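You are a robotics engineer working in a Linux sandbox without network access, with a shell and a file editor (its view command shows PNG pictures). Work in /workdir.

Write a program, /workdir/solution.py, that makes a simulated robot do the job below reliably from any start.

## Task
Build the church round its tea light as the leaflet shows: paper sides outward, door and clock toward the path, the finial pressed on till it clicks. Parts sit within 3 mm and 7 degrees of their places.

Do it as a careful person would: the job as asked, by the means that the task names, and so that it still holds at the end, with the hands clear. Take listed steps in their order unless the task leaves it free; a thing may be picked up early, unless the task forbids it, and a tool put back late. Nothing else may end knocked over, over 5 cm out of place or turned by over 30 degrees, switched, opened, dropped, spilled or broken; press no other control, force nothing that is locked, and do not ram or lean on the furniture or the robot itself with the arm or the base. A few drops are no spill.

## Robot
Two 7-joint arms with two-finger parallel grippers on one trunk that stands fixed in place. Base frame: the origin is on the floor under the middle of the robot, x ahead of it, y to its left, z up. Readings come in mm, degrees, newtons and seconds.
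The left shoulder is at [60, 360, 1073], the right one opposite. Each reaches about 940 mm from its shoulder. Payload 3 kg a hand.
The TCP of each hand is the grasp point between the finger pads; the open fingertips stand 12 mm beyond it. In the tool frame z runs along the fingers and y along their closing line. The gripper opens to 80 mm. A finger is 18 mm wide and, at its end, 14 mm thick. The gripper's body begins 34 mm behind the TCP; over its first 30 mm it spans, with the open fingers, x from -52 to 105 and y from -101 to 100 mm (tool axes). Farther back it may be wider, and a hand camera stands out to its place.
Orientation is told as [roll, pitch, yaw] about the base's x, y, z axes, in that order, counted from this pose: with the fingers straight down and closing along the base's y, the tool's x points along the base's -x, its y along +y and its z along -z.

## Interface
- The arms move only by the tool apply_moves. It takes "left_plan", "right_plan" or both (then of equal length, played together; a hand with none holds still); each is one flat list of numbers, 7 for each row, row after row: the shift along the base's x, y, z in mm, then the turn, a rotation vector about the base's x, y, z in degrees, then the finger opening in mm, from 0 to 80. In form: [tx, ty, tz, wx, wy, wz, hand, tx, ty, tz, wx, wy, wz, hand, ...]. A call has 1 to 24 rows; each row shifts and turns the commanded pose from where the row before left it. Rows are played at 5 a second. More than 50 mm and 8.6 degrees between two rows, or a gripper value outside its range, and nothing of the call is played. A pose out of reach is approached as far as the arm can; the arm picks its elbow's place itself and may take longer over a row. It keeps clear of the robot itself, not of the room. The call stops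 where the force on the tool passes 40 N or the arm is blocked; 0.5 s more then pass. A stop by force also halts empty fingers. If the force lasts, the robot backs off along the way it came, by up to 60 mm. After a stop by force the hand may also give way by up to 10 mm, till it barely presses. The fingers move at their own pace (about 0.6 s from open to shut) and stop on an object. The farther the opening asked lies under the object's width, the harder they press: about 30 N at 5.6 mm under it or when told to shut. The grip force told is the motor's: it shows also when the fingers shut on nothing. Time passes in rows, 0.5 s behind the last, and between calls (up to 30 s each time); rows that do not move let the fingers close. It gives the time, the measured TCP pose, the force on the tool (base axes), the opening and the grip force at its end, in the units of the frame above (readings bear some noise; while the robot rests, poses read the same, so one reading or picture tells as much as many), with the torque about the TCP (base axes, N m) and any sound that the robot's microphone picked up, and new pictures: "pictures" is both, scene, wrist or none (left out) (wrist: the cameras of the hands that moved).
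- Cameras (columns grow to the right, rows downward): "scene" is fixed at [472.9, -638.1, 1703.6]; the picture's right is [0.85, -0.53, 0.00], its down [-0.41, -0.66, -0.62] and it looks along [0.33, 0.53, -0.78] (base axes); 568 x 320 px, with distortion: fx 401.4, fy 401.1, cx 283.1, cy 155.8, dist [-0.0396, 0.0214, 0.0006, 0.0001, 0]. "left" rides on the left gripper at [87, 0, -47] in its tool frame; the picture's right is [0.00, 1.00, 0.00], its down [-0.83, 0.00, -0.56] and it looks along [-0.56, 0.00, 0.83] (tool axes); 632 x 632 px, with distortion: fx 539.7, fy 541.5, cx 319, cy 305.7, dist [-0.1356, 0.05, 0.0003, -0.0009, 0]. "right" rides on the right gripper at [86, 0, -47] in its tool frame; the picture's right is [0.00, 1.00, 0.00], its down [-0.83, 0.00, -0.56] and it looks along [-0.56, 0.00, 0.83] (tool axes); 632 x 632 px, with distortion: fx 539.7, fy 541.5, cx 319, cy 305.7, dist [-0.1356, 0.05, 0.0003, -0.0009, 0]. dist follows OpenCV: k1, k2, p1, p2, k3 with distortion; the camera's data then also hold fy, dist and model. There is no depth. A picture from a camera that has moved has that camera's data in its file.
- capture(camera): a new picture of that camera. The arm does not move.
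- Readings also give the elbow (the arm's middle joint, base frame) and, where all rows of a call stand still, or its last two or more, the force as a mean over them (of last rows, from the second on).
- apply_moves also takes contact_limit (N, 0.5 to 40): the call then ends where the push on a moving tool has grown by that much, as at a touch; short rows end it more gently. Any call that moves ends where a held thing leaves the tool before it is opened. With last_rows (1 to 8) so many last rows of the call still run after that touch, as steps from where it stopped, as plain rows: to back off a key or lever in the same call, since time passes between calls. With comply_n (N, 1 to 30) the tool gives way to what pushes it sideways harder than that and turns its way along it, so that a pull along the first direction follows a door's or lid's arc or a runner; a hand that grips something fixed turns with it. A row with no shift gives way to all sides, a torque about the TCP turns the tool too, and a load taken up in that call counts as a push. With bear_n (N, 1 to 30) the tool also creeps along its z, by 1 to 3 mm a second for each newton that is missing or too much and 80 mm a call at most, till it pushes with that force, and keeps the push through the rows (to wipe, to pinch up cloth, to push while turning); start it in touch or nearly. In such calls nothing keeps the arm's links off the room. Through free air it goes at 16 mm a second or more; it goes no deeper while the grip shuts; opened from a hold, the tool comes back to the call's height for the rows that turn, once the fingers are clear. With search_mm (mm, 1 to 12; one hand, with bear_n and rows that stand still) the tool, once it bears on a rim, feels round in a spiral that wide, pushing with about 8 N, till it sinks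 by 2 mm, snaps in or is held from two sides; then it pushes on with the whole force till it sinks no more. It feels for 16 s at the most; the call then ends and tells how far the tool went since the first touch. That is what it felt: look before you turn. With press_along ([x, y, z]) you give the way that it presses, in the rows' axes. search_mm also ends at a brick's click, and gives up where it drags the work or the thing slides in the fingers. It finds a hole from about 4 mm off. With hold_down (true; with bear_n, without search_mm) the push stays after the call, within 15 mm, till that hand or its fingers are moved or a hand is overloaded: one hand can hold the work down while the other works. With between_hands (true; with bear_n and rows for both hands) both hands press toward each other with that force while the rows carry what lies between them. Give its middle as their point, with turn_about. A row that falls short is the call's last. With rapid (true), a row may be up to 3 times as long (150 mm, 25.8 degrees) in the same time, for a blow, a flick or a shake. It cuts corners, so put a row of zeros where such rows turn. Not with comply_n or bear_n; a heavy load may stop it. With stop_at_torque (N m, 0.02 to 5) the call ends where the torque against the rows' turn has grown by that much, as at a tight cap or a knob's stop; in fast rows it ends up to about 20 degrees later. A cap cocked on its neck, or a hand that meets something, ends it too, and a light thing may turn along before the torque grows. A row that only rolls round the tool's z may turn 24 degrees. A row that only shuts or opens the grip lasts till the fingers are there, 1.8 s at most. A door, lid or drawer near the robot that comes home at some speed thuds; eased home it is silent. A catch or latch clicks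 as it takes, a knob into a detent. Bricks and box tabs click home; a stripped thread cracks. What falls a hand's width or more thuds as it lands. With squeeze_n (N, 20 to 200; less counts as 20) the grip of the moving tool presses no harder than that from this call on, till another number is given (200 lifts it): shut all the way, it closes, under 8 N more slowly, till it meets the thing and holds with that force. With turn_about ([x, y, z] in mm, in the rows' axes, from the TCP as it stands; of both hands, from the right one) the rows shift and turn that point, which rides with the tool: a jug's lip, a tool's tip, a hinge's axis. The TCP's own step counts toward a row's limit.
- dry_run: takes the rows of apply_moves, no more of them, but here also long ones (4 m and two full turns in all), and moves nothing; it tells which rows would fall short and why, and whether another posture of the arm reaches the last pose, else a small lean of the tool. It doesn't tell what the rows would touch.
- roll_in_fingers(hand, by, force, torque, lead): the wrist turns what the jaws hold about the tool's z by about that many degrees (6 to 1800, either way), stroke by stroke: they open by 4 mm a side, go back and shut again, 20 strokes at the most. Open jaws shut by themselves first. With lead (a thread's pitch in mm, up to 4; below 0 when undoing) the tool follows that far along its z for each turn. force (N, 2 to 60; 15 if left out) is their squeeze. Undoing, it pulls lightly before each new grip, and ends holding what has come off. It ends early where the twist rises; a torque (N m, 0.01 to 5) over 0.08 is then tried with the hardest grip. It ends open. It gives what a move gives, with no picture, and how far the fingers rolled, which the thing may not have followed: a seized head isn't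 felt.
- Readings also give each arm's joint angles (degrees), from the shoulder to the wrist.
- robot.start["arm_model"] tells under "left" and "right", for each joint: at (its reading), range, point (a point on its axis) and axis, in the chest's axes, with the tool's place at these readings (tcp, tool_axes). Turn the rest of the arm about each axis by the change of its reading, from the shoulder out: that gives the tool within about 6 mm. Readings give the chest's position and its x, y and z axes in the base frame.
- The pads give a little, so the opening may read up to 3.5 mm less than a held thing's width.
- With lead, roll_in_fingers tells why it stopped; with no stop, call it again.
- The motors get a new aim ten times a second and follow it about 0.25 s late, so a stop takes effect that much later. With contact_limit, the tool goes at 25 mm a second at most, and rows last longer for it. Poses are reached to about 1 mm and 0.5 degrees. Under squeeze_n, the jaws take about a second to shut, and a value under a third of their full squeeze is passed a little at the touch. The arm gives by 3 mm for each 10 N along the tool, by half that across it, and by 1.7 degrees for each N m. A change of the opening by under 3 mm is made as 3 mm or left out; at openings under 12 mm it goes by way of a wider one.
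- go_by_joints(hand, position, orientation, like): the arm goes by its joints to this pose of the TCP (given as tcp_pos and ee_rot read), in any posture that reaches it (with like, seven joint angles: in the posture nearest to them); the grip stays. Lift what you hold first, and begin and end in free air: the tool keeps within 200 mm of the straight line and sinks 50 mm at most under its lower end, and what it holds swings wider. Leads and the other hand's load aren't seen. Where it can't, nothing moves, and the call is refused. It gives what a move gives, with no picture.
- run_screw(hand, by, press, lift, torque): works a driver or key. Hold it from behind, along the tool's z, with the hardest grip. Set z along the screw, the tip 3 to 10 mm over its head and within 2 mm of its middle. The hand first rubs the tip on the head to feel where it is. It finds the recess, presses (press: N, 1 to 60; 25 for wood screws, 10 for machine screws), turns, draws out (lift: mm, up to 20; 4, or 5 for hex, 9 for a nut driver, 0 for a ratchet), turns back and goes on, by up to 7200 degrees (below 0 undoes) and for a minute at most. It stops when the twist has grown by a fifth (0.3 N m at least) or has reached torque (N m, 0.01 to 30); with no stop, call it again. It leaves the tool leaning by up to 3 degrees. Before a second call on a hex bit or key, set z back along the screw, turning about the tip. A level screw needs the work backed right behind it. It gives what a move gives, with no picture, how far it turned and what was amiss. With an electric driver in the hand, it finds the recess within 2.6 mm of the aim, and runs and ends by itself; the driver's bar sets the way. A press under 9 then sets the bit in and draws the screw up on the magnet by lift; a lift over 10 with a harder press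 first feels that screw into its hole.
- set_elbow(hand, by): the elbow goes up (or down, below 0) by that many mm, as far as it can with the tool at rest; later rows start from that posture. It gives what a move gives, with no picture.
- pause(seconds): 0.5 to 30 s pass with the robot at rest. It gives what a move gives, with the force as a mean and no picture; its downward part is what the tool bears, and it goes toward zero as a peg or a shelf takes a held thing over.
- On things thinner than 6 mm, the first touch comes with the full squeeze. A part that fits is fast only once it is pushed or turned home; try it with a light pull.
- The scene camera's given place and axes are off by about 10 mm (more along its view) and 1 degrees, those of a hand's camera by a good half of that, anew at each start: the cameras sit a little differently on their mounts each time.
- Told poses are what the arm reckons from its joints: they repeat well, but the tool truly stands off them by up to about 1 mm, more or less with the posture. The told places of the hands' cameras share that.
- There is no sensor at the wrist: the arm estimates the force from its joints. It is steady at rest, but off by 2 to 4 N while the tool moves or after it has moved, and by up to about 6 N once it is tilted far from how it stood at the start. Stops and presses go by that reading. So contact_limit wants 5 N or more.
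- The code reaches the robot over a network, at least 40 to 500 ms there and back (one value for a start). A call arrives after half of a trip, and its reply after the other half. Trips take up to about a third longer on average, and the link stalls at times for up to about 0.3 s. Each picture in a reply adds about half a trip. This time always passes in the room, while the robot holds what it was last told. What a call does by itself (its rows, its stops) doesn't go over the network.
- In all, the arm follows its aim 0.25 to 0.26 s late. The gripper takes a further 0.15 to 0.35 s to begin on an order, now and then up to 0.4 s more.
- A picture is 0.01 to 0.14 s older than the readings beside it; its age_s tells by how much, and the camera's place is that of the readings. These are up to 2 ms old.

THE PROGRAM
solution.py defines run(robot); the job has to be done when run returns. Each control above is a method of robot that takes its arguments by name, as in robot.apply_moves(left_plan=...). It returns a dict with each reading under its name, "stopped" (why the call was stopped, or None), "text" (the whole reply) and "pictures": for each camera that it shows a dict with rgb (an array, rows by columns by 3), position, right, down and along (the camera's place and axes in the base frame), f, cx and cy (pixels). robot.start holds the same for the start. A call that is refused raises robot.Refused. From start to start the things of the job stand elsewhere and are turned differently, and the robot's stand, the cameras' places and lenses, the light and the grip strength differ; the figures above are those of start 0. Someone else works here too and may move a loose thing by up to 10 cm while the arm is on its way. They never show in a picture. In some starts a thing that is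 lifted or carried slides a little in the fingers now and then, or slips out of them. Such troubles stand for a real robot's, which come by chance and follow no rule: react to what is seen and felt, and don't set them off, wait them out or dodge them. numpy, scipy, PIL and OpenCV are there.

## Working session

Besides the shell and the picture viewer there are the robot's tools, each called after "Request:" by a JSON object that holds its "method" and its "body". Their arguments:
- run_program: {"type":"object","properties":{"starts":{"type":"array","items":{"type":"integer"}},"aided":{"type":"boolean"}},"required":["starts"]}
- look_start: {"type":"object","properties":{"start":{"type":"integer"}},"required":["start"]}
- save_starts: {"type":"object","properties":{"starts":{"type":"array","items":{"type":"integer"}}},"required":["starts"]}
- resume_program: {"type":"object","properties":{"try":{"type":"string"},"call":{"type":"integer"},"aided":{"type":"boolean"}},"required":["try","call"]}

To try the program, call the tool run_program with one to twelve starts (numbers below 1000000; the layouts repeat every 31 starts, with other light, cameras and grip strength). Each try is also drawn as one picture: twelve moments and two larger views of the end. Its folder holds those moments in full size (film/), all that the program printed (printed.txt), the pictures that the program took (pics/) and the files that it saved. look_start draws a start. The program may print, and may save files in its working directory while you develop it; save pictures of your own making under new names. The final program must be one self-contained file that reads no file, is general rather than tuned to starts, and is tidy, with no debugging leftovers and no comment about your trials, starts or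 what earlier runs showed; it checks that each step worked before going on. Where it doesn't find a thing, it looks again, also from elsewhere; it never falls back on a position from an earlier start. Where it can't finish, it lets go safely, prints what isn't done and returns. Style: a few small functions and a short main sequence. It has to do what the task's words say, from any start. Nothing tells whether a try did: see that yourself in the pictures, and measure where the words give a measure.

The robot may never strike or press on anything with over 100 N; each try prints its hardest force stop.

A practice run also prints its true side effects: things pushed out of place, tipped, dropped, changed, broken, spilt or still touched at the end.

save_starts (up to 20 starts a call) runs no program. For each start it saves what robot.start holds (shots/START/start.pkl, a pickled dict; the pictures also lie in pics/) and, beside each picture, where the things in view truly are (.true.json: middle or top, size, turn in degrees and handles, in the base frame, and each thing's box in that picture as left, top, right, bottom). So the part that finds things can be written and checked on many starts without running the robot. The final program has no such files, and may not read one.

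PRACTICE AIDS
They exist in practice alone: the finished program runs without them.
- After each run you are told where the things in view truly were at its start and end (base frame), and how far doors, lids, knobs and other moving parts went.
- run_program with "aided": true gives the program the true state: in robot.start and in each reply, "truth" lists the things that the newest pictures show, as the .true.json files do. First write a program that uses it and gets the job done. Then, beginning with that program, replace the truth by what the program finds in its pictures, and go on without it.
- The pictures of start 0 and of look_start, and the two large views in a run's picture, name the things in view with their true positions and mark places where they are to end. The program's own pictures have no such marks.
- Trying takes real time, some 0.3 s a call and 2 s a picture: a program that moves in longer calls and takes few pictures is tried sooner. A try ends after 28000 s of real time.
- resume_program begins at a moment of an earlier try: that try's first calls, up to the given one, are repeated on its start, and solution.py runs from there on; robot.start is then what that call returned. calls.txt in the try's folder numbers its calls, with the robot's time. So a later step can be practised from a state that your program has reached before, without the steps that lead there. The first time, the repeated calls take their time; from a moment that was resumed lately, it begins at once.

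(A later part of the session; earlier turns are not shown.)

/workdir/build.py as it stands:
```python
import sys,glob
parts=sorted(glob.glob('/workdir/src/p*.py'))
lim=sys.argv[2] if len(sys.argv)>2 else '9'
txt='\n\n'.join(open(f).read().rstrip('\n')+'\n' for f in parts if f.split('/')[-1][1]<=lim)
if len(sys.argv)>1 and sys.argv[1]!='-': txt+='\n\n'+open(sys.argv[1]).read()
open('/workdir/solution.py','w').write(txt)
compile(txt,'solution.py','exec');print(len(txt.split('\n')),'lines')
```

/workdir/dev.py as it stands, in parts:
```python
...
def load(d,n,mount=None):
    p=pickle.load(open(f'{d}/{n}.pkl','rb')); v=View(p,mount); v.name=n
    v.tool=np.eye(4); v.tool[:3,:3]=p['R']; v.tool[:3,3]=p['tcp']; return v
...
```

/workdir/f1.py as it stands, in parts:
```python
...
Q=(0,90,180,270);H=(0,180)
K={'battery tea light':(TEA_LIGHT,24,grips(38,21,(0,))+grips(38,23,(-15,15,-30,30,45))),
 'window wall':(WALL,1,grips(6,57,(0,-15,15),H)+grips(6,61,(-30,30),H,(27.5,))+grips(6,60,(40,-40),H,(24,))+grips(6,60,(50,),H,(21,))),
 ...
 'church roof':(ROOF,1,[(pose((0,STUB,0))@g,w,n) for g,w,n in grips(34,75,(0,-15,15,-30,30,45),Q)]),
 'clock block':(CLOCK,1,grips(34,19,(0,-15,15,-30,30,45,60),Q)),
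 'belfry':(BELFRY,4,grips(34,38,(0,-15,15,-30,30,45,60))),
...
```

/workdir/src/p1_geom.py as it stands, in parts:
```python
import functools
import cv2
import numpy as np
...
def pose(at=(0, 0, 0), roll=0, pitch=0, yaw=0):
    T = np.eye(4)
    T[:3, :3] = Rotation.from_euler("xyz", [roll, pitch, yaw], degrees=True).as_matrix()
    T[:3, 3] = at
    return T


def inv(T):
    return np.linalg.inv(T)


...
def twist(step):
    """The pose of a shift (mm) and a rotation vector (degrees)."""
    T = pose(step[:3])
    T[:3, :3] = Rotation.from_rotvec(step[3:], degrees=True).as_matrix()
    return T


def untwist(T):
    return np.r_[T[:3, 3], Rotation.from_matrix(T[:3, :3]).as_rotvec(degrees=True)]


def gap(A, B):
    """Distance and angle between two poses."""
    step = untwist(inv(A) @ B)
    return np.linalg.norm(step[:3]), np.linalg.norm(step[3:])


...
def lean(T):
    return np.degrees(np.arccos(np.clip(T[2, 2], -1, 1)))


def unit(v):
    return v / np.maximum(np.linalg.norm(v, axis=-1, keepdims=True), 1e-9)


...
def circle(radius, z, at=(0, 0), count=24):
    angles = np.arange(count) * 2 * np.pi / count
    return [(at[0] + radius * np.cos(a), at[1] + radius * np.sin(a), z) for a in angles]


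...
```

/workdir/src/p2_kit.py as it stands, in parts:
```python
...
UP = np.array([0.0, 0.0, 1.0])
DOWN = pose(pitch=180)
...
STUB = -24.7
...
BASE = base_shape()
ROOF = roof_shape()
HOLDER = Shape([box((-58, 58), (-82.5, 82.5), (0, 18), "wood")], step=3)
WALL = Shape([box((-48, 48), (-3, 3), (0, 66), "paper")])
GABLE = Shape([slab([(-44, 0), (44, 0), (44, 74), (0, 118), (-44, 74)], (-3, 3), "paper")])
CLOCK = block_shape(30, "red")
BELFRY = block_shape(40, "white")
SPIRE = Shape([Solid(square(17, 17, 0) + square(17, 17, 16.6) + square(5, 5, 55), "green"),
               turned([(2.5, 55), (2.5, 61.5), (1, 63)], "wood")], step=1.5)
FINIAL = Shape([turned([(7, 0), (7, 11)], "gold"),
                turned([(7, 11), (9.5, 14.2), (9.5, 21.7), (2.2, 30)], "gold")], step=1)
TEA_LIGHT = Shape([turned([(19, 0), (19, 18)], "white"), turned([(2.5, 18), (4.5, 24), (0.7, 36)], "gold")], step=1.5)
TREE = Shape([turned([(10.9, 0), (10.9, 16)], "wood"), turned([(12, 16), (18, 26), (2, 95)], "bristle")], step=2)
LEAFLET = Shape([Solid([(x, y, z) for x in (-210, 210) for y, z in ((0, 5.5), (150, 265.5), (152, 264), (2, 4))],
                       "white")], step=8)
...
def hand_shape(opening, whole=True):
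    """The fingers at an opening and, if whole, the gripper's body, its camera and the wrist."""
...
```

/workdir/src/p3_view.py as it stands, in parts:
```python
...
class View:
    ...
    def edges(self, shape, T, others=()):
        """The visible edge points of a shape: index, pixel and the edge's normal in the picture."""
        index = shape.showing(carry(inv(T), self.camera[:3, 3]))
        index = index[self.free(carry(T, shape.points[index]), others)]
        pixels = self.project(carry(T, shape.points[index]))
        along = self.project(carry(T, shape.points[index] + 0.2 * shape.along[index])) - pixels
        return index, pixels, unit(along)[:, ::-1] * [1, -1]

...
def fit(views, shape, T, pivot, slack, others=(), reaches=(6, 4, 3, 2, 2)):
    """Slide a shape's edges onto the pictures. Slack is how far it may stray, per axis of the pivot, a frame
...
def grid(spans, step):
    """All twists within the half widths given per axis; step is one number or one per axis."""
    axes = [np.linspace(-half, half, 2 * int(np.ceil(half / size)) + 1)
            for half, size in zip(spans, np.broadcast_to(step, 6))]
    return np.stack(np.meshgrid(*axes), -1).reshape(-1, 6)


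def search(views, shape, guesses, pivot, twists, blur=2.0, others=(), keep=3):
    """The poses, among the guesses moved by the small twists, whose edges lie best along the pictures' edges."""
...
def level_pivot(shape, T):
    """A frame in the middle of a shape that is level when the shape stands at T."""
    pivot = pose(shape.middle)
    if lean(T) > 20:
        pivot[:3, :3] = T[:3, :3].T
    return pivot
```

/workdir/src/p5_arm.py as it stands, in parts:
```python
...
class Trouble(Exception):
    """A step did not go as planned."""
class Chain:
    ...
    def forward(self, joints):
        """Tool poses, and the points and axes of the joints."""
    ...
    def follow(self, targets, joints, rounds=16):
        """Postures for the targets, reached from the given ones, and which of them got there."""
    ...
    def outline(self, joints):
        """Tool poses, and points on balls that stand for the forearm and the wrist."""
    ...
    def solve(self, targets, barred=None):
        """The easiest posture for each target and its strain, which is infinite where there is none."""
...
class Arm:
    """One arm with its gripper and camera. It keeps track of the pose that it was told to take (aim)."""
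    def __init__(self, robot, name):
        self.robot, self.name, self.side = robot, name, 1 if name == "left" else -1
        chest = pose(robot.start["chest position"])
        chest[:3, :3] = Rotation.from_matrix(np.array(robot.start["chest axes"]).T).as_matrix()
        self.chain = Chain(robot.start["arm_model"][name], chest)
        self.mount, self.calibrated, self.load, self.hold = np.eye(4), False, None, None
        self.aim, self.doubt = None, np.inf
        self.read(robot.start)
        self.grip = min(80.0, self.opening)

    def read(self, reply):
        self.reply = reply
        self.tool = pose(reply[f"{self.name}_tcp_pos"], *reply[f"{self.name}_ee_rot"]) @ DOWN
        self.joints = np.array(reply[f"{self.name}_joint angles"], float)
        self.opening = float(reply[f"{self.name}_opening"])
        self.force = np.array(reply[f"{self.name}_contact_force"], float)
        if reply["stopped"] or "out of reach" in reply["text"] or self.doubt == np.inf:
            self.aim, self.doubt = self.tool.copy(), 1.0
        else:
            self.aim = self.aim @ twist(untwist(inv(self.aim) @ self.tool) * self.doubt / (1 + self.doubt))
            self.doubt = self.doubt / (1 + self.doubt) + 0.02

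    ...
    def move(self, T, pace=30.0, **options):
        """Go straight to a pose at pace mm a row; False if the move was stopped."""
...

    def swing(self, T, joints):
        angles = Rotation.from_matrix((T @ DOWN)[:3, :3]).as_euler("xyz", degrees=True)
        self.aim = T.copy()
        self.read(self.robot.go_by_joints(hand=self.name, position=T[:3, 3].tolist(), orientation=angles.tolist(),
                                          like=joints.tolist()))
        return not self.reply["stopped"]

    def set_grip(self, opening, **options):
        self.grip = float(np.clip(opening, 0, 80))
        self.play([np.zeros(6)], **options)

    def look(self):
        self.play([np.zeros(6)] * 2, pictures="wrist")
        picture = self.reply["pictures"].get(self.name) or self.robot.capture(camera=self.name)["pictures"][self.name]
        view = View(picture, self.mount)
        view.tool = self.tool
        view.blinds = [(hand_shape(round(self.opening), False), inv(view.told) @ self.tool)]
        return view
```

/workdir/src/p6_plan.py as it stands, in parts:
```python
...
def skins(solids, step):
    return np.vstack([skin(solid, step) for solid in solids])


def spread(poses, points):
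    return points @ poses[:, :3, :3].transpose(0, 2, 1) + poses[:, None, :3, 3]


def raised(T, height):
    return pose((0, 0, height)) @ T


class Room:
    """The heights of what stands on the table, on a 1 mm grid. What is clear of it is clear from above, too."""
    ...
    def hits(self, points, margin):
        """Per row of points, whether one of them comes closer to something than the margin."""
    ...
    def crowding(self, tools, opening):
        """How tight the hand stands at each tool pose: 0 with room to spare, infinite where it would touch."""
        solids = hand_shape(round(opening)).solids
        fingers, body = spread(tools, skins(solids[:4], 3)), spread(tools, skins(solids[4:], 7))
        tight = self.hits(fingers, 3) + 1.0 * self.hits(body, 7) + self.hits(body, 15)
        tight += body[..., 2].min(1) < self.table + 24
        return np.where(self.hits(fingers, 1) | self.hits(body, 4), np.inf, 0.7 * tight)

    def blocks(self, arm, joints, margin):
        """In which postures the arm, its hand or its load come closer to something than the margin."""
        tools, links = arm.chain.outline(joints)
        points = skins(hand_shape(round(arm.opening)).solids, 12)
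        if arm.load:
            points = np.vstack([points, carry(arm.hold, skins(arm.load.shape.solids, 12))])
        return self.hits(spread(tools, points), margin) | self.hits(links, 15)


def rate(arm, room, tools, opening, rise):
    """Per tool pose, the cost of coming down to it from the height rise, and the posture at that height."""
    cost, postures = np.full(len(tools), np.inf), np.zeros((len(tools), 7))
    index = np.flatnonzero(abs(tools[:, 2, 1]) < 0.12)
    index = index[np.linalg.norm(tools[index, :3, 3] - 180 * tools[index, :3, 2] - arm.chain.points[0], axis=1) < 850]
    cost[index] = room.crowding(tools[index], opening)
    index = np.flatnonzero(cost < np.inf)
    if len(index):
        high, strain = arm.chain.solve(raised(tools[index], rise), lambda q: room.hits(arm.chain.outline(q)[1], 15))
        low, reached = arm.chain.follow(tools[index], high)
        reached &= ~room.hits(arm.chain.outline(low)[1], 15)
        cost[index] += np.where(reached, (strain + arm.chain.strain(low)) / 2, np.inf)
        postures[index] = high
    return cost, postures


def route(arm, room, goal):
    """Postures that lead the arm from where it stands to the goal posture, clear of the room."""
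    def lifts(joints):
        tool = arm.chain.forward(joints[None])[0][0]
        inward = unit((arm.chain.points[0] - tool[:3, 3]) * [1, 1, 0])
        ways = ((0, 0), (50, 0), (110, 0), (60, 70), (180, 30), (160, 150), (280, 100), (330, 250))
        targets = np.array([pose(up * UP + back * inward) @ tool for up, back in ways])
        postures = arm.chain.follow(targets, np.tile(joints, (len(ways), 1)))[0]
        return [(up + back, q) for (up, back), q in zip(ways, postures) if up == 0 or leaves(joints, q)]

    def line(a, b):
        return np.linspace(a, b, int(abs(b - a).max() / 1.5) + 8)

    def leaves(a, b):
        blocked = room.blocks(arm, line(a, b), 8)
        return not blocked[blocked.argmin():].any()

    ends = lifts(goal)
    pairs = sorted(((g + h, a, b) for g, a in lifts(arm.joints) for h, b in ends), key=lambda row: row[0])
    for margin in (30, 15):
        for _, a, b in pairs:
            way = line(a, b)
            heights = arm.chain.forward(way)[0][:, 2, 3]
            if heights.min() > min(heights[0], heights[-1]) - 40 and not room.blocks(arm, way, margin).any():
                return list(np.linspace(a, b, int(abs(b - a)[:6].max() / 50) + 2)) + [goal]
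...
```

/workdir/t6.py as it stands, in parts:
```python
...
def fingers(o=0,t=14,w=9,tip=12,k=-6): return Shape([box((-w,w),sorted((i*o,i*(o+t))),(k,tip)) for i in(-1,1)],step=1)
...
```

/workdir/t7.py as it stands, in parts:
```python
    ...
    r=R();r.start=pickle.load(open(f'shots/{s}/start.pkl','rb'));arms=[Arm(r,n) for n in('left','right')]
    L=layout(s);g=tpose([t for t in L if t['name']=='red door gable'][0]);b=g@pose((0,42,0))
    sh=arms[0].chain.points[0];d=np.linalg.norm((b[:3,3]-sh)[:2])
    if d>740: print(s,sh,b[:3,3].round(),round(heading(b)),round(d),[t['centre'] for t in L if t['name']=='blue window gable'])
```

```bash
cd /workdir; python3 - <<'E'
s=open('src/p6_plan.py').read()
i=s.index('def rate(')
s=s[:i]+'''def rate(arm, room, tools, opening, rise):
    """Per tool pose, the cost of coming down to it from the height rise, and the posture at that height."""
    cost, postures = np.full(len(tools), np.inf), np.zeros((len(tools), 7))
    stretch = np.linalg.norm(tools[:, :3, 3] - 200 * tools[:, :3, 2] - arm.chain.points[0], axis=1)
    index = np.flatnonzero((abs(tools[:, 2, 1]) < 0.15) & (stretch < 830) & (arm.side * tools[:, 1, 3] > -260))
    cost[index] = room.crowding(tools[index], opening)
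    index = np.flatnonzero(cost < np.inf)
    if len(index):
        high, strain = arm.chain.solve(raised(tools[index], rise), lambda q: room.hits(arm.chain.outline(q)[1], 15))
        low, reached = arm.chain.follow(tools[index], high)
        reached &= ~room.hits(arm.chain.outline(low)[1], 15)
        cost[index] += np.where(reached, (strain + arm.chain.strain(low)) / 2, np.inf)
        postures[index] = high
    return cost, postures


def grasp_options(arm, room, thing, places, spare, rise):
    """For a thing at each of the places and each of its grips: the least cost, the tool pose and the posture."""
    options = []
    for width in dict.fromkeys(grip.width for grip in thing.grips):
        grips = np.array([grip.pose for grip in thing.grips if grip.width == width])
        tools = np.array(places)[:, None, None] @ thing.turns @ grips[:, None]
        cost, postures = rate(arm, room, tools.reshape(-1, 4, 4), width + 2 * spare, rise)
        rows = np.column_stack([cost, tools.reshape(-1, 16), postures]).reshape(*tools.shape[:3], -1)
        options.append(np.take_along_axis(rows, rows[..., :1].argmin(2)[..., None], 2)[:, :, 0])
    rows = np.concatenate(options, 1)
    return rows[..., 0], rows[..., 1:17].reshape(*rows.shape[:2], 4, 4), rows[..., 17:]


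def clearing(arm, room, joints):
    """The lowest tool pose and posture straight above a posture in which the arm stands clear."""
    tools = np.array([raised(arm.chain.forward(joints[None])[0][0], height) for height in range(0, 200, 10)])
    postures, reached = arm.chain.follow(tools, np.tile(joints, (len(tools), 1)))
    clear = reached & ~room.blocks(arm, postures, 12)
    best = clear.argmax() if clear.any() else max(0, reached.sum() - 1)
    return tools[best], postures[best]


def route(arm, room, goal):
    """Postures that lead the arm from where it stands to the goal posture, clear of the room."""
    def line(a, b):
        return np.linspace(a, b, int(abs(b - a).max() / 1.5) + 8)

    def leaves(a, b, margin):
        blocked = room.blocks(arm, line(a, b), margin)
        return not blocked[blocked.argmin():].any()

    def lifts(joints):
        tool = arm.chain.forward(joints[None])[0][0]
        inward = unit((arm.chain.points[0] - tool[:3, 3]) * [1, 1, 0])
        ways = ((0, 0), (50, 0), (110, 0), (20, 70), (70, 70), (180, 30), (160, 150), (280, 100), (330, 250))
        targets = np.array([pose(up * UP + back * inward) @ tool for up, back in ways])
        postures = arm.chain.follow(targets, np.tile(joints, (len(ways), 1)))[0]
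        return [(up + back, q) for (up, back), q in zip(ways, postures)
                if up == 0 or (leaves(joints, q, 3) and leaves(joints, q, 8))]

    ends = lifts(goal)
    pairs = sorted(((g + h, a, b) for g, a in lifts(arm.joints) for h, b in ends), key=lambda row: row[0])
    for margin in (30, 12):
        for _, a, b in pairs:
            way = line(a, b)
            heights = arm.chain.forward(way)[0][:, 2, 3]
            if heights.min() > min(heights[0], heights[-1]) - 40 and not room.blocks(arm, way, margin).any():
                return list(np.linspace(a, b, int(abs(b - a)[:6].max() / 50) + 2)) + [goal]
    raise Trouble("no free way for the arm")
'''
s=s.replace("skins(hand_shape(round(arm.opening)).solids, 12)","skins(hand_shape(round(arm.opening)).solids, 10)").replace("skins(arm.load.shape.solids, 12)","skins(arm.load.shape.solids, 8)")
s=s.replace("return self.hits(spread(tools, points), margin) | self.hits(links, 15)","return self.hits(spread(tools, points), margin) | self.hits(links, 15 if margin > 8 else 8)")
open('src/p6_plan.py','w').write(s)
E
cat > src/p7_job.py <<'E'
# ---------------------------------------------------------------- the things on the table

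Grip = collections.namedtuple("Grip", "pose width cost")
Carry = collections.namedtuple("Carry", "arm grip pick pick_posture put put_posture place")
PICK_RISE = 65


def grips(width, height, tilts, yaws=(0,), out=0.0, y=0.0, cost=0.0):
    """Tool poses on a part. The wrist leans away from the camera for a positive tilt, and out shifts it that way."""
    return [Grip(pose((0, y, 0), yaw=yaw) @ pose((np.copysign(out, tilt), 0, height), pitch=tilt) @ DOWN,
                 width, cost + (tilt / 60) ** 2) for yaw in yaws for tilt in tilts]


class Thing:
    """Something on the table: its pose T (None while it is unknown), and what it rides on."""

    def __init__(self, name, shape, turns=1, grips=(), seat=None, depth=8, anchor="base"):
        self.name, self.shape, self.grips, self.seat, self.depth, self.anchor = name, shape, grips, seat, depth, anchor
        self.turns = np.array([pose(yaw=360 * i / turns) for i in range(turns)])
        self.T, self.on, self.done = None, None, False


def kit():
    """The parts in the leaflet's order, with their seats on the base."""
    two, four, tilts = (0, 180), (0, 90, 180, 270), (0, -15, 15, -30, 30, 45)
    wall = (grips(6, 57, (0, -15, 15), two) + grips(6, 61, (-30, 30), two, 27.5) + grips(6, 60, (-40, 40), two, 24)
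            + grips(6, 60, (50,), two, 21))
    gable = grips(6, 98, tilts[:5], two) + grips(6, 92, (-45, -38, 38, 45, 52, 60), two, 10)
    tree = grips(18, 66, (0, -10, 10, -20, 20)) + grips(26, 48, (-40, -30, 30, 40, 50), out=4)
    return [
        Thing("tea light", TEA_LIGHT, 24, grips(38, 21, (0,)) + grips(38, 23, tilts[1:]), pose((0, 0, 12))),
        Thing("first window wall", WALL, 1, wall, pose((48, 0, 20), yaw=90), 62),
        Thing("second window wall", WALL, 1, wall, pose((-48, 0, 20), yaw=-90), 62),
        Thing("blue window gable", GABLE, 1, gable, pose((0, 52, 20), yaw=180), 62),
        Thing("red door gable", GABLE, 1, gable, pose((0, -52, 20)), 62),
        Thing("roof", ROOF, 1, grips(34, 75, tilts, four, y=STUB), pose((0, 0, 84.3)), 12),
        Thing("clock block", CLOCK, 1, grips(34, 19, tilts + (60,), four), pose((0, STUB, 167.3)), anchor="roof"),
        Thing("belfry", BELFRY, 4, grips(34, 38, tilts + (60,)), pose((0, STUB, 197.3)), anchor="clock block"),
        Thing("spire", SPIRE, 4, grips(34, 17, (-30, 30, 35, 40, 45), out=9), pose((0, STUB, 237.3)), anchor="belfry"),
        Thing("finial", FINIAL, 24, grips(19, 18, (-90, -75, -60, -45), out=6.5), pose((0, STUB, 292.3)),
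              anchor="spire"),
        Thing("first tree", TREE, 24, tree, pose((98, -30, 12))),
        Thing("second tree", TREE, 24, tree, pose((-98, -30, 12)))]


class Bench:
    """The arms, and all that is known of the table."""

    def __init__(self, robot):
        self.arms = [Arm(robot, "right"), Arm(robot, "left")]
        self.parts, self.base, self.holder = kit(), Thing("base", BASE), Thing("wall holder", HOLDER)
        self.things = [self.base, self.holder] + self.parts + [Thing("leaflet", LEAFLET) for _ in range(2)]
        self.table = None

    def named(self, name):
        return next(thing for thing in self.things if thing.name == name)

    def standing(self, *but):
        return [(thing.shape, thing.T) for thing in self.things if thing.T is not None and thing not in but]

    def room(self, *but):
        return Room(self.table, self.standing(*but))

    def shift(self, thing, T):
        """Note a thing's new pose; what rides on it goes along."""
        for rider in self.things:
            if rider.on is thing and rider.T is not None:
                rider.T = T @ inv(thing.T) @ rider.T
        thing.T = T


# ---------------------------------------------------------------- moving about


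def travel(bench, arm, posture, room=None):
    """Go up till the hand is clear, swing over, and come down into the posture."""
    for other in bench.arms:
        if other is not arm and not other.parked and not other.load:
            park(bench, other)
    room, arm.parked = room or bench.room(), False
    above = clearing(arm, room, arm.joints)[0][2, 3] - arm.chain.forward(arm.joints[None])[0][0, 2, 3]
    if above > 1:
        arm.go(raised(arm.aim, above))
    for step in route(arm, room, clearing(arm, room, posture)[1]):
        if abs(step - arm.joints).max() > 1:
            arm.swing(step)
    arm.go(arm.chain.forward(posture[None])[0][0], 15)


def park(bench, arm):
    posture = arm.chain.solve((pose((330, arm.side * 520, 1300)) @ DOWN)[None])[0][0]
    arm.parked = True
    others, bench.arms = bench.arms, [arm]
    try:
        travel(bench, arm, posture)
    finally:
        bench.arms = others
    arm.parked = True


def refit(bench, thing, views, spread=10, slack=(3, 3, 0.3, 0.01, 0.01, 3)):
    """Measure a thing anew near where it was; False if it is not there."""
    pivot, others = level_pivot(thing.shape, thing.T), bench.standing(thing)
    turn = 0 if len(thing.turns) > 4 and lean(thing.T) < 20 else min(spread, 300 * spread / np.ptp(thing.shape.corners) / 10)
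    starts = search(views, thing.shape, [thing.T], pivot, grid((spread, spread, 0, 0, 0, turn), (1, 1, 1, 1, 1, 2)), 2, others)
    fits = [fit(views, thing.shape, T, pivot, slack, others) for T in [thing.T] + starts]
    T, share = max(fits, key=lambda pair: pair[1])
    note("refit", thing.name, views, thing.shape, T, others, share=share, step=untwist(inv(thing.T) @ T))
    if share < 0.3:
        return False
    bench.shift(thing, T)
    return True


def calibrate(bench, arm):
    """Measure how the hand's camera sits on its mount, from views of the base from several sides."""
    base, room = bench.base, bench.room()
    tools = np.array([pose(base.T[:3, 3] + 40 * UP, 0, tilt, yaw) @ DOWN @ pose((70, 0, -185))
                      for tilt in (0, -25, 25) for yaw in range(0, 360, 20)])
    cost, postures = rate(arm, room, tools, 80, 0)
    if (cost < 2).sum() < 6:
        return
    chosen = [cost.argmin()]
    for _ in range(3):
        apart = np.min([np.linalg.norm((tools - tools[i])[:, :3, :3] * [1, 0, 3], axis=(1, 2)) for i in chosen], 0)
        chosen.append(np.where(cost < 2, apart - 0.3 * cost, -9).argmax())
    sights, pivot, others = [], pose(BASE.middle), bench.standing(base)
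    for i in sorted(chosen, key=lambda i: postures[i, 6]):
        travel(bench, arm, postures[i], room)
        view = arm.look()
        starts = search([view], BASE, [base.T], pivot, grid((20, 20, 16, 0, 0, 3), (2.5, 2.5, 4, 1, 1, 1.5)), 3, others)
        T, share = max((fit([view], BASE, T, pivot, (3, 3, 3, 1, 1, 1), others, (8, 6, 4, 3, 2, 2)) for T in starts),
                       key=lambda pair: pair[1])
        note("cal", arm.name, [view], BASE, T, others, share=share)
        sights.append((view.told, inv(view.camera) @ T))

    def misses(x):
        B = base.T @ twist(np.r_[x[6:9], 0, 0, x[9]])
        rows = [untwist(inv(B) @ told @ twist(x[:6]) @ seen) * [1, 1, 1, 3, 3, 3] for told, seen in sights]
        return np.concatenate(rows + [x[:6] / 30, [x[8] * any(other.calibrated for other in bench.arms)]])

    result = least_squares(misses, np.zeros(10))
    print("mount", arm.name, result.x.round(2), abs(result.fun[:-7]).max().round(2))
    arm.mount[:], arm.calibrated = twist(result.x[:6]), True
    bench.shift(base, base.T @ twist(np.r_[result.x[6:9], 0, 0, result.x[9]]))
    bench.table = base.T[2, 3]


# ---------------------------------------------------------------- carrying


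def spare_room(thing):
    return 5 if thing.grips[0].width < 10 else 8


def plan_carry(bench, thing):
    """The best way to bring a part to its seat."""
    room, seat, best = bench.room(thing), bench.base.T @ thing.seat, (np.inf, None)
    for arm in bench.arms:
        if arm.calibrated:
            picks = grasp_options(arm, room, thing, [thing.T], spare_room(thing), PICK_RISE)
            puts = grasp_options(arm, room, thing, [seat], 3.5, thing.depth + 15)
            cost = picks[0][0] + puts[0][0] + [grip.cost for grip in thing.grips]
            i = cost.argmin()
            if cost[i] < best[0]:
                best = cost[i], Carry(arm, thing.grips[i], picks[1][0, i], picks[2][0, i], puts[1][0, i], puts[2][0, i], seat)
    if best[1] is None:
        raise Trouble("out of reach")
    print(thing.name, best[1].arm.name, "cost", round(best[0], 2), "tilt", round(180 - lean(best[1].grip.pose)), untwist(best[1].grip.pose).round())
    return best[1]


def pick(bench, thing, plan):
    arm, planned = plan.arm, thing.T
    arm.set_grip(plan.grip.width + 2 * spare_room(thing))
    travel(bench, arm, plan.pick_posture)
    if not refit(bench, thing, [arm.look()]):
        thing.T = None
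        raise Trouble("not where it was")
    tool = thing.T @ inv(planned) @ plan.pick
    arm.go(raised(tool, 40), 15)
    if not arm.move(tool, 5, contact_limit=8):
        raise Trouble("the fingers met something")
    arm.set_grip(0)
    print("  grip", arm.opening, arm.reply[arm.name + "_grip_force"], untwist(inv(tool) @ arm.tool).round(2), arm.force)
    if not -8 < arm.opening - plan.grip.width < 4 or arm.opening < 1.5:
        raise Trouble("not gripped")
    arm.load, arm.hold, thing.T, thing.on = thing, inv(plan.grip.pose), None, None
    arm.go(raised(tool, PICK_RISE), 10)


def measure_hold(bench, arm, view):
    """See how the load sits in the fingers."""
    shape, pivot, others = arm.load.shape, inv(arm.hold), bench.standing()
    now = arm.tool @ arm.hold
    starts = search([view], shape, [now], pivot, grid((6, 0, 6, 0, 9, 0), (1, 1, 1, 1, 1.5, 1)), 3, others)
    fits = [fit([view], shape, T, pivot, (1, 0.5, 1, 0.3, 1, 0.3), others, (8, 6, 4, 3, 3)) for T in [now] + starts]
    T, share = max([(fits[0][0], fits[0][1] + 0.05)] + fits[1:], key=lambda pair: pair[1])
    note("hold", arm.load.name, [view], shape, T, others, share=share, step=untwist(inv(arm.tool) @ T @ inv(arm.hold)))
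    arm.hold = inv(arm.tool) @ T


def put(bench, thing, plan):
    arm, anchor = plan.arm, bench.named(thing.anchor)
    travel(bench, arm, plan.put_posture)
    seat = inv(anchor.T) @ plan.put @ inv(plan.grip.pose)
    view = arm.look()
    measure_hold(bench, arm, view)
    view.blinds.append((thing.shape, inv(view.told) @ arm.tool @ arm.hold))
    if not refit(bench, anchor, [view], 4):
        raise Trouble("the church is not where it was")
    tool = anchor.T @ seat @ inv(arm.hold)
    arm.go(raised(tool, thing.depth + 6), 5)
    arm.move(raised(tool, -3), 3, contact_limit=6)
    print("  down", untwist(tool)[:3].round(1), (arm.tool[:3, 3] - tool[:3, 3]).round(2), arm.force, arm.reply["stopped"], arm.reply.get("sound"))
    if thing.name == "finial":
        for _ in range(4):
            arm.move(raised(arm.aim, -3), 1)
            print("  press", (arm.tool[:3, 3] - tool[:3, 3]).round(2), arm.force, arm.reply["text"][-300:])
            if "click" in arm.reply["text"] or abs(arm.force[2]) > 25:
                break
    thing.T, thing.on, arm.load = arm.tool @ arm.hold, bench.base, None
    arm.set_grip(plan.grip.width + 8)
    arm.go(raised(arm.tool, 45), 10)
    refit(bench, thing, [arm.look()], 3, (2, 2, 2, 1, 1, 2))
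    print("  placed", untwist(inv(bench.base.T @ thing.seat) @ thing.T).round(2))
    thing.done = True
E
python3 - <<'E'
s=open('/workdir/src/p1_geom.py').read()
s=s.replace("import functools\n","import collections\nimport functools\n\n")
open('/workdir/src/p1_geom.py','w').write(s)
s=open('/workdir/src/p5_arm.py').read()
old=s[s.index("    def swing("):s.index("    def set_grip")]
s=s.replace(old,'''    def check(self):
        if self.load and self.opening < 1.5:
            raise Trouble(f"the {self.load.name} slipped out of the fingers")
        if self.reply["stopped"]:
            raise Trouble(f"the {self.name} arm was stopped: {self.reply['stopped']}")

    def go(self, T, pace=30.0):
        if max(gap(self.aim, T)) > 0.05:
            self.move(T, pace)
            self.check()

    def swing(self, joints):
        aim = self.chain.forward(joints[None])[0][0]
        angles = Rotation.from_matrix((aim @ DOWN)[:3, :3]).as_euler("xyz", degrees=True)
        try:
            reply = self.robot.go_by_joints(hand=self.name, position=aim[:3, 3].tolist(),
                                            orientation=angles.tolist(), like=joints.tolist())
        except self.robot.Refused as refusal:
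            raise Trouble(f"the {self.name} arm refused a swing: {refusal}")
        self.aim, self.doubt = aim, 0.02
        self.read(reply)
        self.check()

''')
s=s.replace("self.aim, self.doubt = None, np.inf","self.aim, self.doubt, self.parked = None, np.inf, False")
open('/workdir/src/p5_arm.py','w').write(s)
E
cat > x_aid.py <<'E'
import pickle
np.set_printoptions(precision=2,suppress=True,linewidth=200)
NOTES=[]
def note(kind,name,views,shape,T,others,**k):
    print('  ',kind,name,{a:np.round(b,2) for a,b in k.items()})
    for v in views:
        px=v.edges(shape,T,others)[1]
        im=cv2.resize(np.ascontiguousarray(v.rgb[:,:,::-1]),None,fx=1.5,fy=1.5,interpolation=cv2.INTER_CUBIC)
        for p in px: cv2.circle(im,tuple(np.round(((p+.5)*1.5-.5)*16).astype(int)),14,(255,0,255),-1,cv2.LINE_AA,4)
        cv2.imwrite(f'n{len(NOTES):02d}_{kind}_{name.replace(" ","_")}.jpg',im[::-1,::-1]);NOTES.append(0)
def tpose(t):
    if t['name']=='finial': return pose(t['centre'][:2]+[919],pitch=t['tilt'],yaw=t['yaw'])@pose((0,0,-15))
    return pose(t['centre'][:2]+[t['foot_top_z'][0]],yaw=t['yaw'])
def run(robot):
    bench=Bench(robot);truth=list(robot.start['truth']);out=[]
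    b=[t for t in truth if t['name']=='church base'][0];odd=b['centre'][1]<-300
    bench.table=910;bench.base.T=tpose(b)
    for a in bench.arms: a.move(raised(a.tool,1300-a.tool[2,3]))
    for a in bench.arms:
        for az in ((8,28,48,68,88) if odd and a.name=='right' else (8,28)):
            q,c=a.chain.solve((pose(yaw=a.side*az)@pose((560,0,1300),pitch=8)@DOWN)[None])
            travel(bench,a,q[0]);a.look();p=dict(a.reply['pictures'][a.name]);p['tool']=a.tool;p['hand']=a.name;p['opening']=a.opening;out.append(p);truth+=a.reply['truth']
    T={}
    for t in truth:
        if 'size' in t: T.setdefault((t['name'],tuple(t['centre'])),t)
    for t in T.values():
        n={'battery tea light':'tea light','church roof':'roof','snowy tree':'tree','church base':'base'}.get(t['name'],t['name'])
        c=[x for x in bench.things if x.name.endswith(n) and x.T is None]
        if c: c[0].T=tpose(t)@(pose((0,-96,0)) if n=='leaflet' else np.eye(4))
    for a in bench.arms: calibrate(bench,a)
    pickle.dump({'survey':out,'truth':list(T.values()),'mounts':{a.name:a.mount for a in bench.arms}},open('survey.pkl','wb'))
    for thing in bench.parts:
        try:
            plan=plan_carry(bench,thing);pick(bench,thing,plan);put(bench,thing,plan)
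        except Trouble as e:
            print('TROUBLE',thing.name,e);print(plan.arm.reply['text']);plan.arm.look();break
    for a in bench.arms:
        if not a.load: park(bench,a)
E
python3 build.py x_aid.py
```

```text
951 lines
```

Request:
{"method": "run_program", "body": {"starts": [0], "aided": true}}

```text
start 0: the program ran to its end; ended at 321 s after 180 calls; force stops 0; side effects: church clock is still touched; picture: runs/009_start0/film.png
truly, at the start (base frame, mm): church base middle [652.0, -32.0, 951.0], turned -90.0 degrees; battery tea light middle [562.0, -196.0, 928.0], turned 26.0 degrees; window wall middle [598.0, 233.0, 949.0], turned -115.0 degrees; window wall middle [636.0, 215.0, 949.0], turned -115.0 degrees; red door gable middle [674.0, 197.0, 975.0], turned -115.0 degrees; blue window gable middle [712.0, 180.0, 975.0], turned -115.0 degrees; church roof middle [705.0, -244.0, 955.0], turned -90.0 degrees; clock block middle [767.0, -363.0, 929.0], turned 34.0 degrees; belfry middle [632.0, -359.0, 934.0], turned 50.0 degrees; spire middle [896.0, -335.0, 941.0], turned -126.0 degrees; snowy tree middle [682.0, 354.0, 957.0], turned 13.0 degrees; snowy tree middle [753.0, 300.0, 957.0], turned 166.0 degrees; finial middle [818.0, -332.0, 919.0], turned -25.0 degrees; wall holder middle [655.0, 206.0, 919.0], turned -115.0 degrees; leaflet middle [1005.0, -51.0, 1043.0], turned -84.0 degrees
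truly, at the end (base frame, mm): church base middle [652.0, -32.0, 951.0], turned -90.0 degrees; battery tea light middle [652.0, -32.0, 941.0], turned -166.0 degrees; window wall middle [652.0, -80.0, 963.0], turned 0.0 degrees; window wall middle [648.0, 15.0, 1011.0], turned 179.0 degrees; red door gable middle [600.0, -32.0, 989.0], turned -90.0 degrees; blue window gable middle [704.0, -31.0, 989.0], turned 90.0 degrees; church roof middle [661.0, -17.0, 1066.0], turned -83.0 degrees; clock block middle [629.0, -31.0, 1126.0], turned -90.0 degrees; belfry middle [632.0, -359.0, 934.0], turned 50.0 degrees; spire middle [896.0, -335.0, 941.0], turned -126.0 degrees; finial middle [818.0, -332.0, 919.0], turned -25.0 degrees; wall holder middle [655.0, 206.0, 919.0], turned -115.0 degrees; red mailer front wall middle [325.0, 558.0, 911.0], turned to 0.0 degrees (shut 90.0, open 0.0); leaflet middle [1005.0, -51.0, 1043.0], turned -84.0 degrees; red mailer right front ear middle [409.0, 475.0, 911.0], turned to -0.0 degrees (shut 90.0, open 0.0); red mailer middle [387.0, 620.0, 911.0], turned -45.0 degrees
truly, parts that move: red mailer front wall turns from 90 (shut) to 0 (open) degrees: 0 at the start, 0 to 0 on the way, 0 at the end; red mailer right front ear turns from 90 (shut) to 0 (open) degrees: -0 at the start, -0 to -0 on the way, -0 at the end; red mailer right inner wall turns from 90 (shut) to 0 (open) degrees: 0 at the start, 0 to 0 on the way, 0 at the end
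.6  0.4 -0.2] stopped in row 24 (left hand): the force on the tool changed by as much as was asked; the commanded pose now lies on the row's line, as far along as the tool got None
   refit red door gable {'share': np.float64(0.72), 'step': array([ 0.04, -0.33,  0.14,  0.01,  0.02, -0.43])}
  placed [ 0.    0.45  0.57  0.19  0.18 -0.23]
roof right cost 0.0 tilt 0 [  0. -25.  75. 127. 127.  -0.]
   refit roof {'share': np.float64(0.92), 'step': array([-1.19,  0.07,  0.03,  0.  ,  0.  ,  0.13])}
  grip 33.6 30.1 [ 0.33  0.13  0.33 -0.   -0.    0.13] [ 0.9 -1.6 -0.1]
   hold roof {'share': np.float64(0.36), 'step': array([-1.11, -0.2 ,  1.97,  0.23,  9.21, -0.42])}
   refit base {'share': np.float64(0.69), 'step': array([-0.06,  1.27,  0.15, -0.  , -0.  , -0.57])}
  down [ 630.2  -31.4 1070.7] [-1.47  6.73 22.38] [-2.   0.4  2.3] stopped in row 5 (right hand): the force on the tool changed by as much as was asked; the commanded pose now lies on the row's line, as far along as the tool got None
   refit roof {'share': np.float64(0.18), 'step': array([-1.11,  0.36, -0.55,  0.11,  0.05,  0.14])}
  placed [-10.88   0.16  23.03   1.3    2.74   1.18]
clock block right cost 1.95 tilt 15 [   0.    0.   19.   -0. -165.   -0.]
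   refit clock block {'share': np.float64(0.96), 'step': array([ 0.69, -0.01, -0.56, -0.  , -0.  ,  0.01])}
  grip 33.6 30.0 [-0.55  0.03 -0.    0.12 -0.1  -0.09] [-1.  -0.5  0. ]
   hold clock block {'share': np.float64(0.94), 'step': array([ 0.65,  0.74, -0.  ,  0.15, -0.69, -0.06])}
   refit roof {'share': np.float64(0.18), 'step': array([-2.7 , -0.16,  0.02, -0.  ,  0.  ,  0.04])}
TROUBLE clock block the church is not where it was
t: 319.7
left_tcp_pos: [330.4, 519.7, 1299.9]
left_ee_rot: [-0.1, -0.1, 0.0]
left_contact_force: [0.2, -0.9, -1.5]
left_mean force: [0.13, -0.92, -1.45]
left_moment: [0.2, -0.08, -0.03]
left_opening: 13.7
left_grip_force: 0.0
left_joint angles: [-30.9, -40.3, 0.2, 121.6, 0.2, 98.6, -30.7]
left_elbow: [-61.0, 286.8, 1366.9]
right_tcp_pos: [629.0, -31.4, 1126.0]
right_ee_rot: [0.4, 15.6, -90.3]
right_contact_force: [-1.1, -0.5, 10.9]
right_mean force: [-1.11, -0.32, 11.03]
right_moment: [0.14, -0.06, -0.01]
right_opening: 33.6
right_grip_force: 30.3
right_joint angles: [55.0, 15.4, -32.3, 95.0, 24.2, 66.7, 105.9]
right_elbow: [183.1, -260.9, 1359.0]
right joints allow a turn about the tool's z of: [10.0, -320.0]
chest position: [-0.1, 0.1, 1073.2]
chest axes: [[1.0, 0.0, 0.0002], [0.0, 1.0, 0.0], [-0.0002, 0.0, 1.0]]
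```

```bash
cd /workdir; head -60 runs/009_start0/printed.txt | sed 's/np.float64//g; s/array//g; s/stopped in row.*tool got/STOP/' | cut -c1-170; ls runs/009_start0 | tr '\n' ' '
```

```text
   cal right {'share': (0.88)}
   cal right {'share': (0.88)}
   cal right {'share': (0.91)}
   cal right {'share': (0.86)}
mount right [-5.82  1.97  3.75  0.57 -0.14 -0.63 -1.11  0.4   0.07  0.12] 0.23
   cal left {'share': (0.87)}
   cal left {'share': (0.87)}
   cal left {'share': (0.9)}
   cal left {'share': (0.89)}
mount left [-4.54  8.31 -4.58  0.04  0.66 -0.46  0.5  -0.15 -0.15 -0.02] 0.2
tea light right cost 2.17 tilt 15 [  0.   0.  23.   0. 165.   0.]
   refit tea light {'share': (0.82), 'step': ([ 1.22, -0.07,  0.48, -0.  , -0.  ,  0.73])}
  grip 36.5 30.7 [-0.49 -0.34 -0.62 -0.14  0.1  -0.16] [-0.6 -1.4 -0.7]
   hold tea light {'share': (0.77), 'step': ([ 2.1 , -0.35, -0.89,  0.16,  0.57, -0.08])}
   refit base {'share': (0.95), 'step': ([-0.33,  0.26,  0.26, -0.  ,  0.  ,  0.02])}
  down [650.2 -31.4 944.9] [0.26 0.4  2.12] [ 0.2 -0.7  0.1] STOP None
   refit tea light {'share': (0.66), 'step': ([-0.24,  0.26, -0.13,  0.39,  0.88, -0.12])}
  placed [ -0.16   0.53   2.     0.99   0.49 -90.37]
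first window wall left cost 1.18 tilt 30 [-28.   0.  61. 174.  -0.  47.]
   refit first window wall {'share': (0.64), 'step': ([-0.31,  0.07, -0.03, -0.  , -0.  , -0.15])}
  grip 5.5 29.8 [-0.13  0.58 -0.45 -0.17 -0.1  -0.05] [-0.6  1.7  1.1]
   hold first window wall {'share': (0.93), 'step': ([ 0.53,  0.17,  0.03,  0.02,  0.17, -0.02])}
   refit base {'share': (0.9), 'step': ([ 0.35, -0.37, -0.36,  0.  ,  0.  , -0.04])}
  down [624.2 -79.3 990.6] [ 0.09 -0.43  0.82] [-0.2 -0.8  1. ] STOP None
   refit first window wall {'share': (0.96), 'step': ([ 0.35,  0.16, -0.24, -0.02,  0.01,  0.02])}
  placed [ 0.52 -0.31  0.62 -0.1  -0.06  0.12]
second window wall right cost 2.53 tilt 30 [  28.   -0.   61. -174.    0.   47.]
   refit second window wall {'share': (0.98), 'step': ([-1.43,  0.03,  0.03, -0.  , -0.  , -0.27])}
  grip 5.5 30.1 [ 0.12 -0.37  0.08  0.06 -0.   -0.24] [-0.3 -0.2 -1.5]
   hold second window wall {'share': (0.97), 'step': ([ 1.08, -0.06, -3.95, -0.12, -1.28,  0.06])}
   refit base {'share': (0.97), 'step': ([-0.44,  0.14,  0.08, -0.  , -0.  ,  0.04])}
  down [627.5  17.  988. ] [-0.22 -0.03 63.94] [-0.2 -0.6  0. ] STOP None
   refit second window wall {'share': (0.49), 'step': ([-0.35,  0.48, -2.88,  0.02,  0.97,  1.49])}
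  placed [-0.    0.26 61.   -0.2   0.86  1.53]
blue window gable left cost 0.06 tilt 0 [   0.    0.   98. -180.    0.    0.]
   refit blue window gable {'share': (0.94), 'step': ([-0.03,  0.44, -0.  , -0.  , -0.  , -0.36])}
  grip 5.5 30.1 [ 0.09  0.09  0.1  -0.2   0.   -0.06] [0.2 0.2 1.7]
   hold blue window gable {'share': (1.02), 'step': ([ 0.07,  0.27,  0.1 ,  0.11, -0.32, -0.1 ])}
   refit base {'share': (0.88), 'step': ([ 0.62,  0.03, -0.32,  0.  ,  0.  , -0.05])}
  down [ 704.   -31.6 1027.7] [0.16 0.11 0.22] [-1.2  1.8  4.6] None None
   refit blue window gable {'share': (0.86), 'step': ([-1.21, -0.46, -0.35, -0.23,  0.06,  0.12])}
  placed [-1.49 -0.79 -0.12 -0.33  0.29  0.06]
red door gable left cost 0.0 tilt 0 [  0.   0.  98.   0. 180.   0.]
   refit red door gable {'share': (0.98), 'step': ([-0.67,  0.32, -0.02, -0.  , -0.  ,  0.14])}
  grip 5.5 29.7 [-0.11  0.42  0.08 -0.1  -0.1   0.04] [ 0.3 -0.1 -0.4]
   hold red door gable {'share': (0.71), 'step': ([-0.4 ,  0.28, -0.22, -0.28,  0.56, -0.62])}
   refit base {'share': (0.82), 'step': ([-0.13, -0.12, -0.08,  0.  ,  0.  ,  0.06])}
  down [ 599.9  -31.2 1027.3] [ 0.49 -0.22  0.42] [-0.6  0.4 -0.2] STOP None
   refit red door gable {'share': (0.72), 'step': ([ 0.04, -0.33,  0.14,  0.01,  0.02, -0.43])}
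  placed [ 0.    0.45  0.57  0.19  0.18 -0.23]
roof right cost 0.0 tilt 0 [  0. -25.  75. 127. 127.  -0.]
   refit roof {'share': (0.92), 'step': ([-1.19,  0.07,  0.03,  0.  ,  0.  ,  0.13])}
  grip 33.6 30.1 [ 0.33  0.13  0.33 -0.   -0.    0.13] [ 0.9 -1.6 -0.1]
   hold roof {'share': (0.36), 'step': ([-1.11, -0.2 ,  1.97,  0.23,  9.21, -0.42])}
   refit base {'share': (0.69), 'step': ([-0.06,  1.27,  0.15, -0.  , -0.  , -0.57])}
  down [ 630.2  -31.4 1070.7] [-1.47  6.73 22.38] [-2.   0.4  2.3] STOP None
   refit roof {'share': (0.18), 'step': ([-1.11,  0.36, -0.55,  0.11,  0.05,  0.14])}
  placed [-10.88   0.16  23.03   1.3    2.74   1.18]
clock block right cost 1.95 tilt 15 [   0.    0.   19.   -0. -165.   -0.]
   refit clock block {'share': (0.96), 'step': ([ 0.69, -0.01, -0.56, -0.  , -0.  ,  0.01])}
calls.txt film film.png n00_cal_right.jpg n01_cal_right.jpg n02_cal_right.jpg n03_cal_right.jpg n04_cal_left.jpg n05_cal_left.jpg n06_cal_left.jpg n07_cal_left.jpg n08_refit_tea_light.jpg n09_hold_tea_light.jpg n10_refit_base.jpg n11_refit_tea_light.jpg n12_refit_first_window_wall.jpg n13_hold_first_window_wall.jpg n14_refit_base.jpg n15_refit_first_window_wall.jpg n16_refit_second_window_wall.jpg n17_hold_second_window_wall.jpg n18_refit_base.jpg n19_refit_second_window_wall.jpg n20_refit_blue_window_gable.jpg n21_hold_blue_window_gable.jpg n22_refit_base.jpg n23_refit_blue_window_gable.jpg n24_refit_red_door_gable.jpg n25_hold_red_door_gable.jpg n26_refit_base.jpg n27_refit_red_door_gable.jpg n28_refit_roof.jpg n29_hold_roof.jpg n30_refit_base.jpg n31_refit_roof.jpg n32_refit_clock_block.jpg n33_hold_clock_block.jpg n34_refit_roof.jpg pics printed.txt solution.py survey.pkl 
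```

```bash
cd /workdir; cat > nv.py <<'E'
import sys,glob,cv2,numpy as np
d=sys.argv[1];size=int(sys.argv[2]);ims=[]
for n in sys.argv[3:]:
    f=sorted(glob.glob(f'runs/{d}/n{int(n):02d}_*')+glob.glob(f'runs/{d}/n{int(n):03d}_*'))[0];im=cv2.resize(cv2.imread(f),(size,size),interpolation=cv2.INTER_AREA)
    cv2.putText(im,f.split('/')[-1][:-4],(5,size-8),0,.6,(0,255,255),2);ims.append(im)
c=2 if len(ims) in(2,4) else min(3,len(ims))
while len(ims)%c: ims.append(ims[0]*0)
cv2.imwrite('my/a.png',np.vstack([np.hstack(ims[i:i+c]) for i in range(0,len(ims),c)]))
E
python3 nv.py 009_start0 700 17 19 29 13
```

```text
(no output)
```

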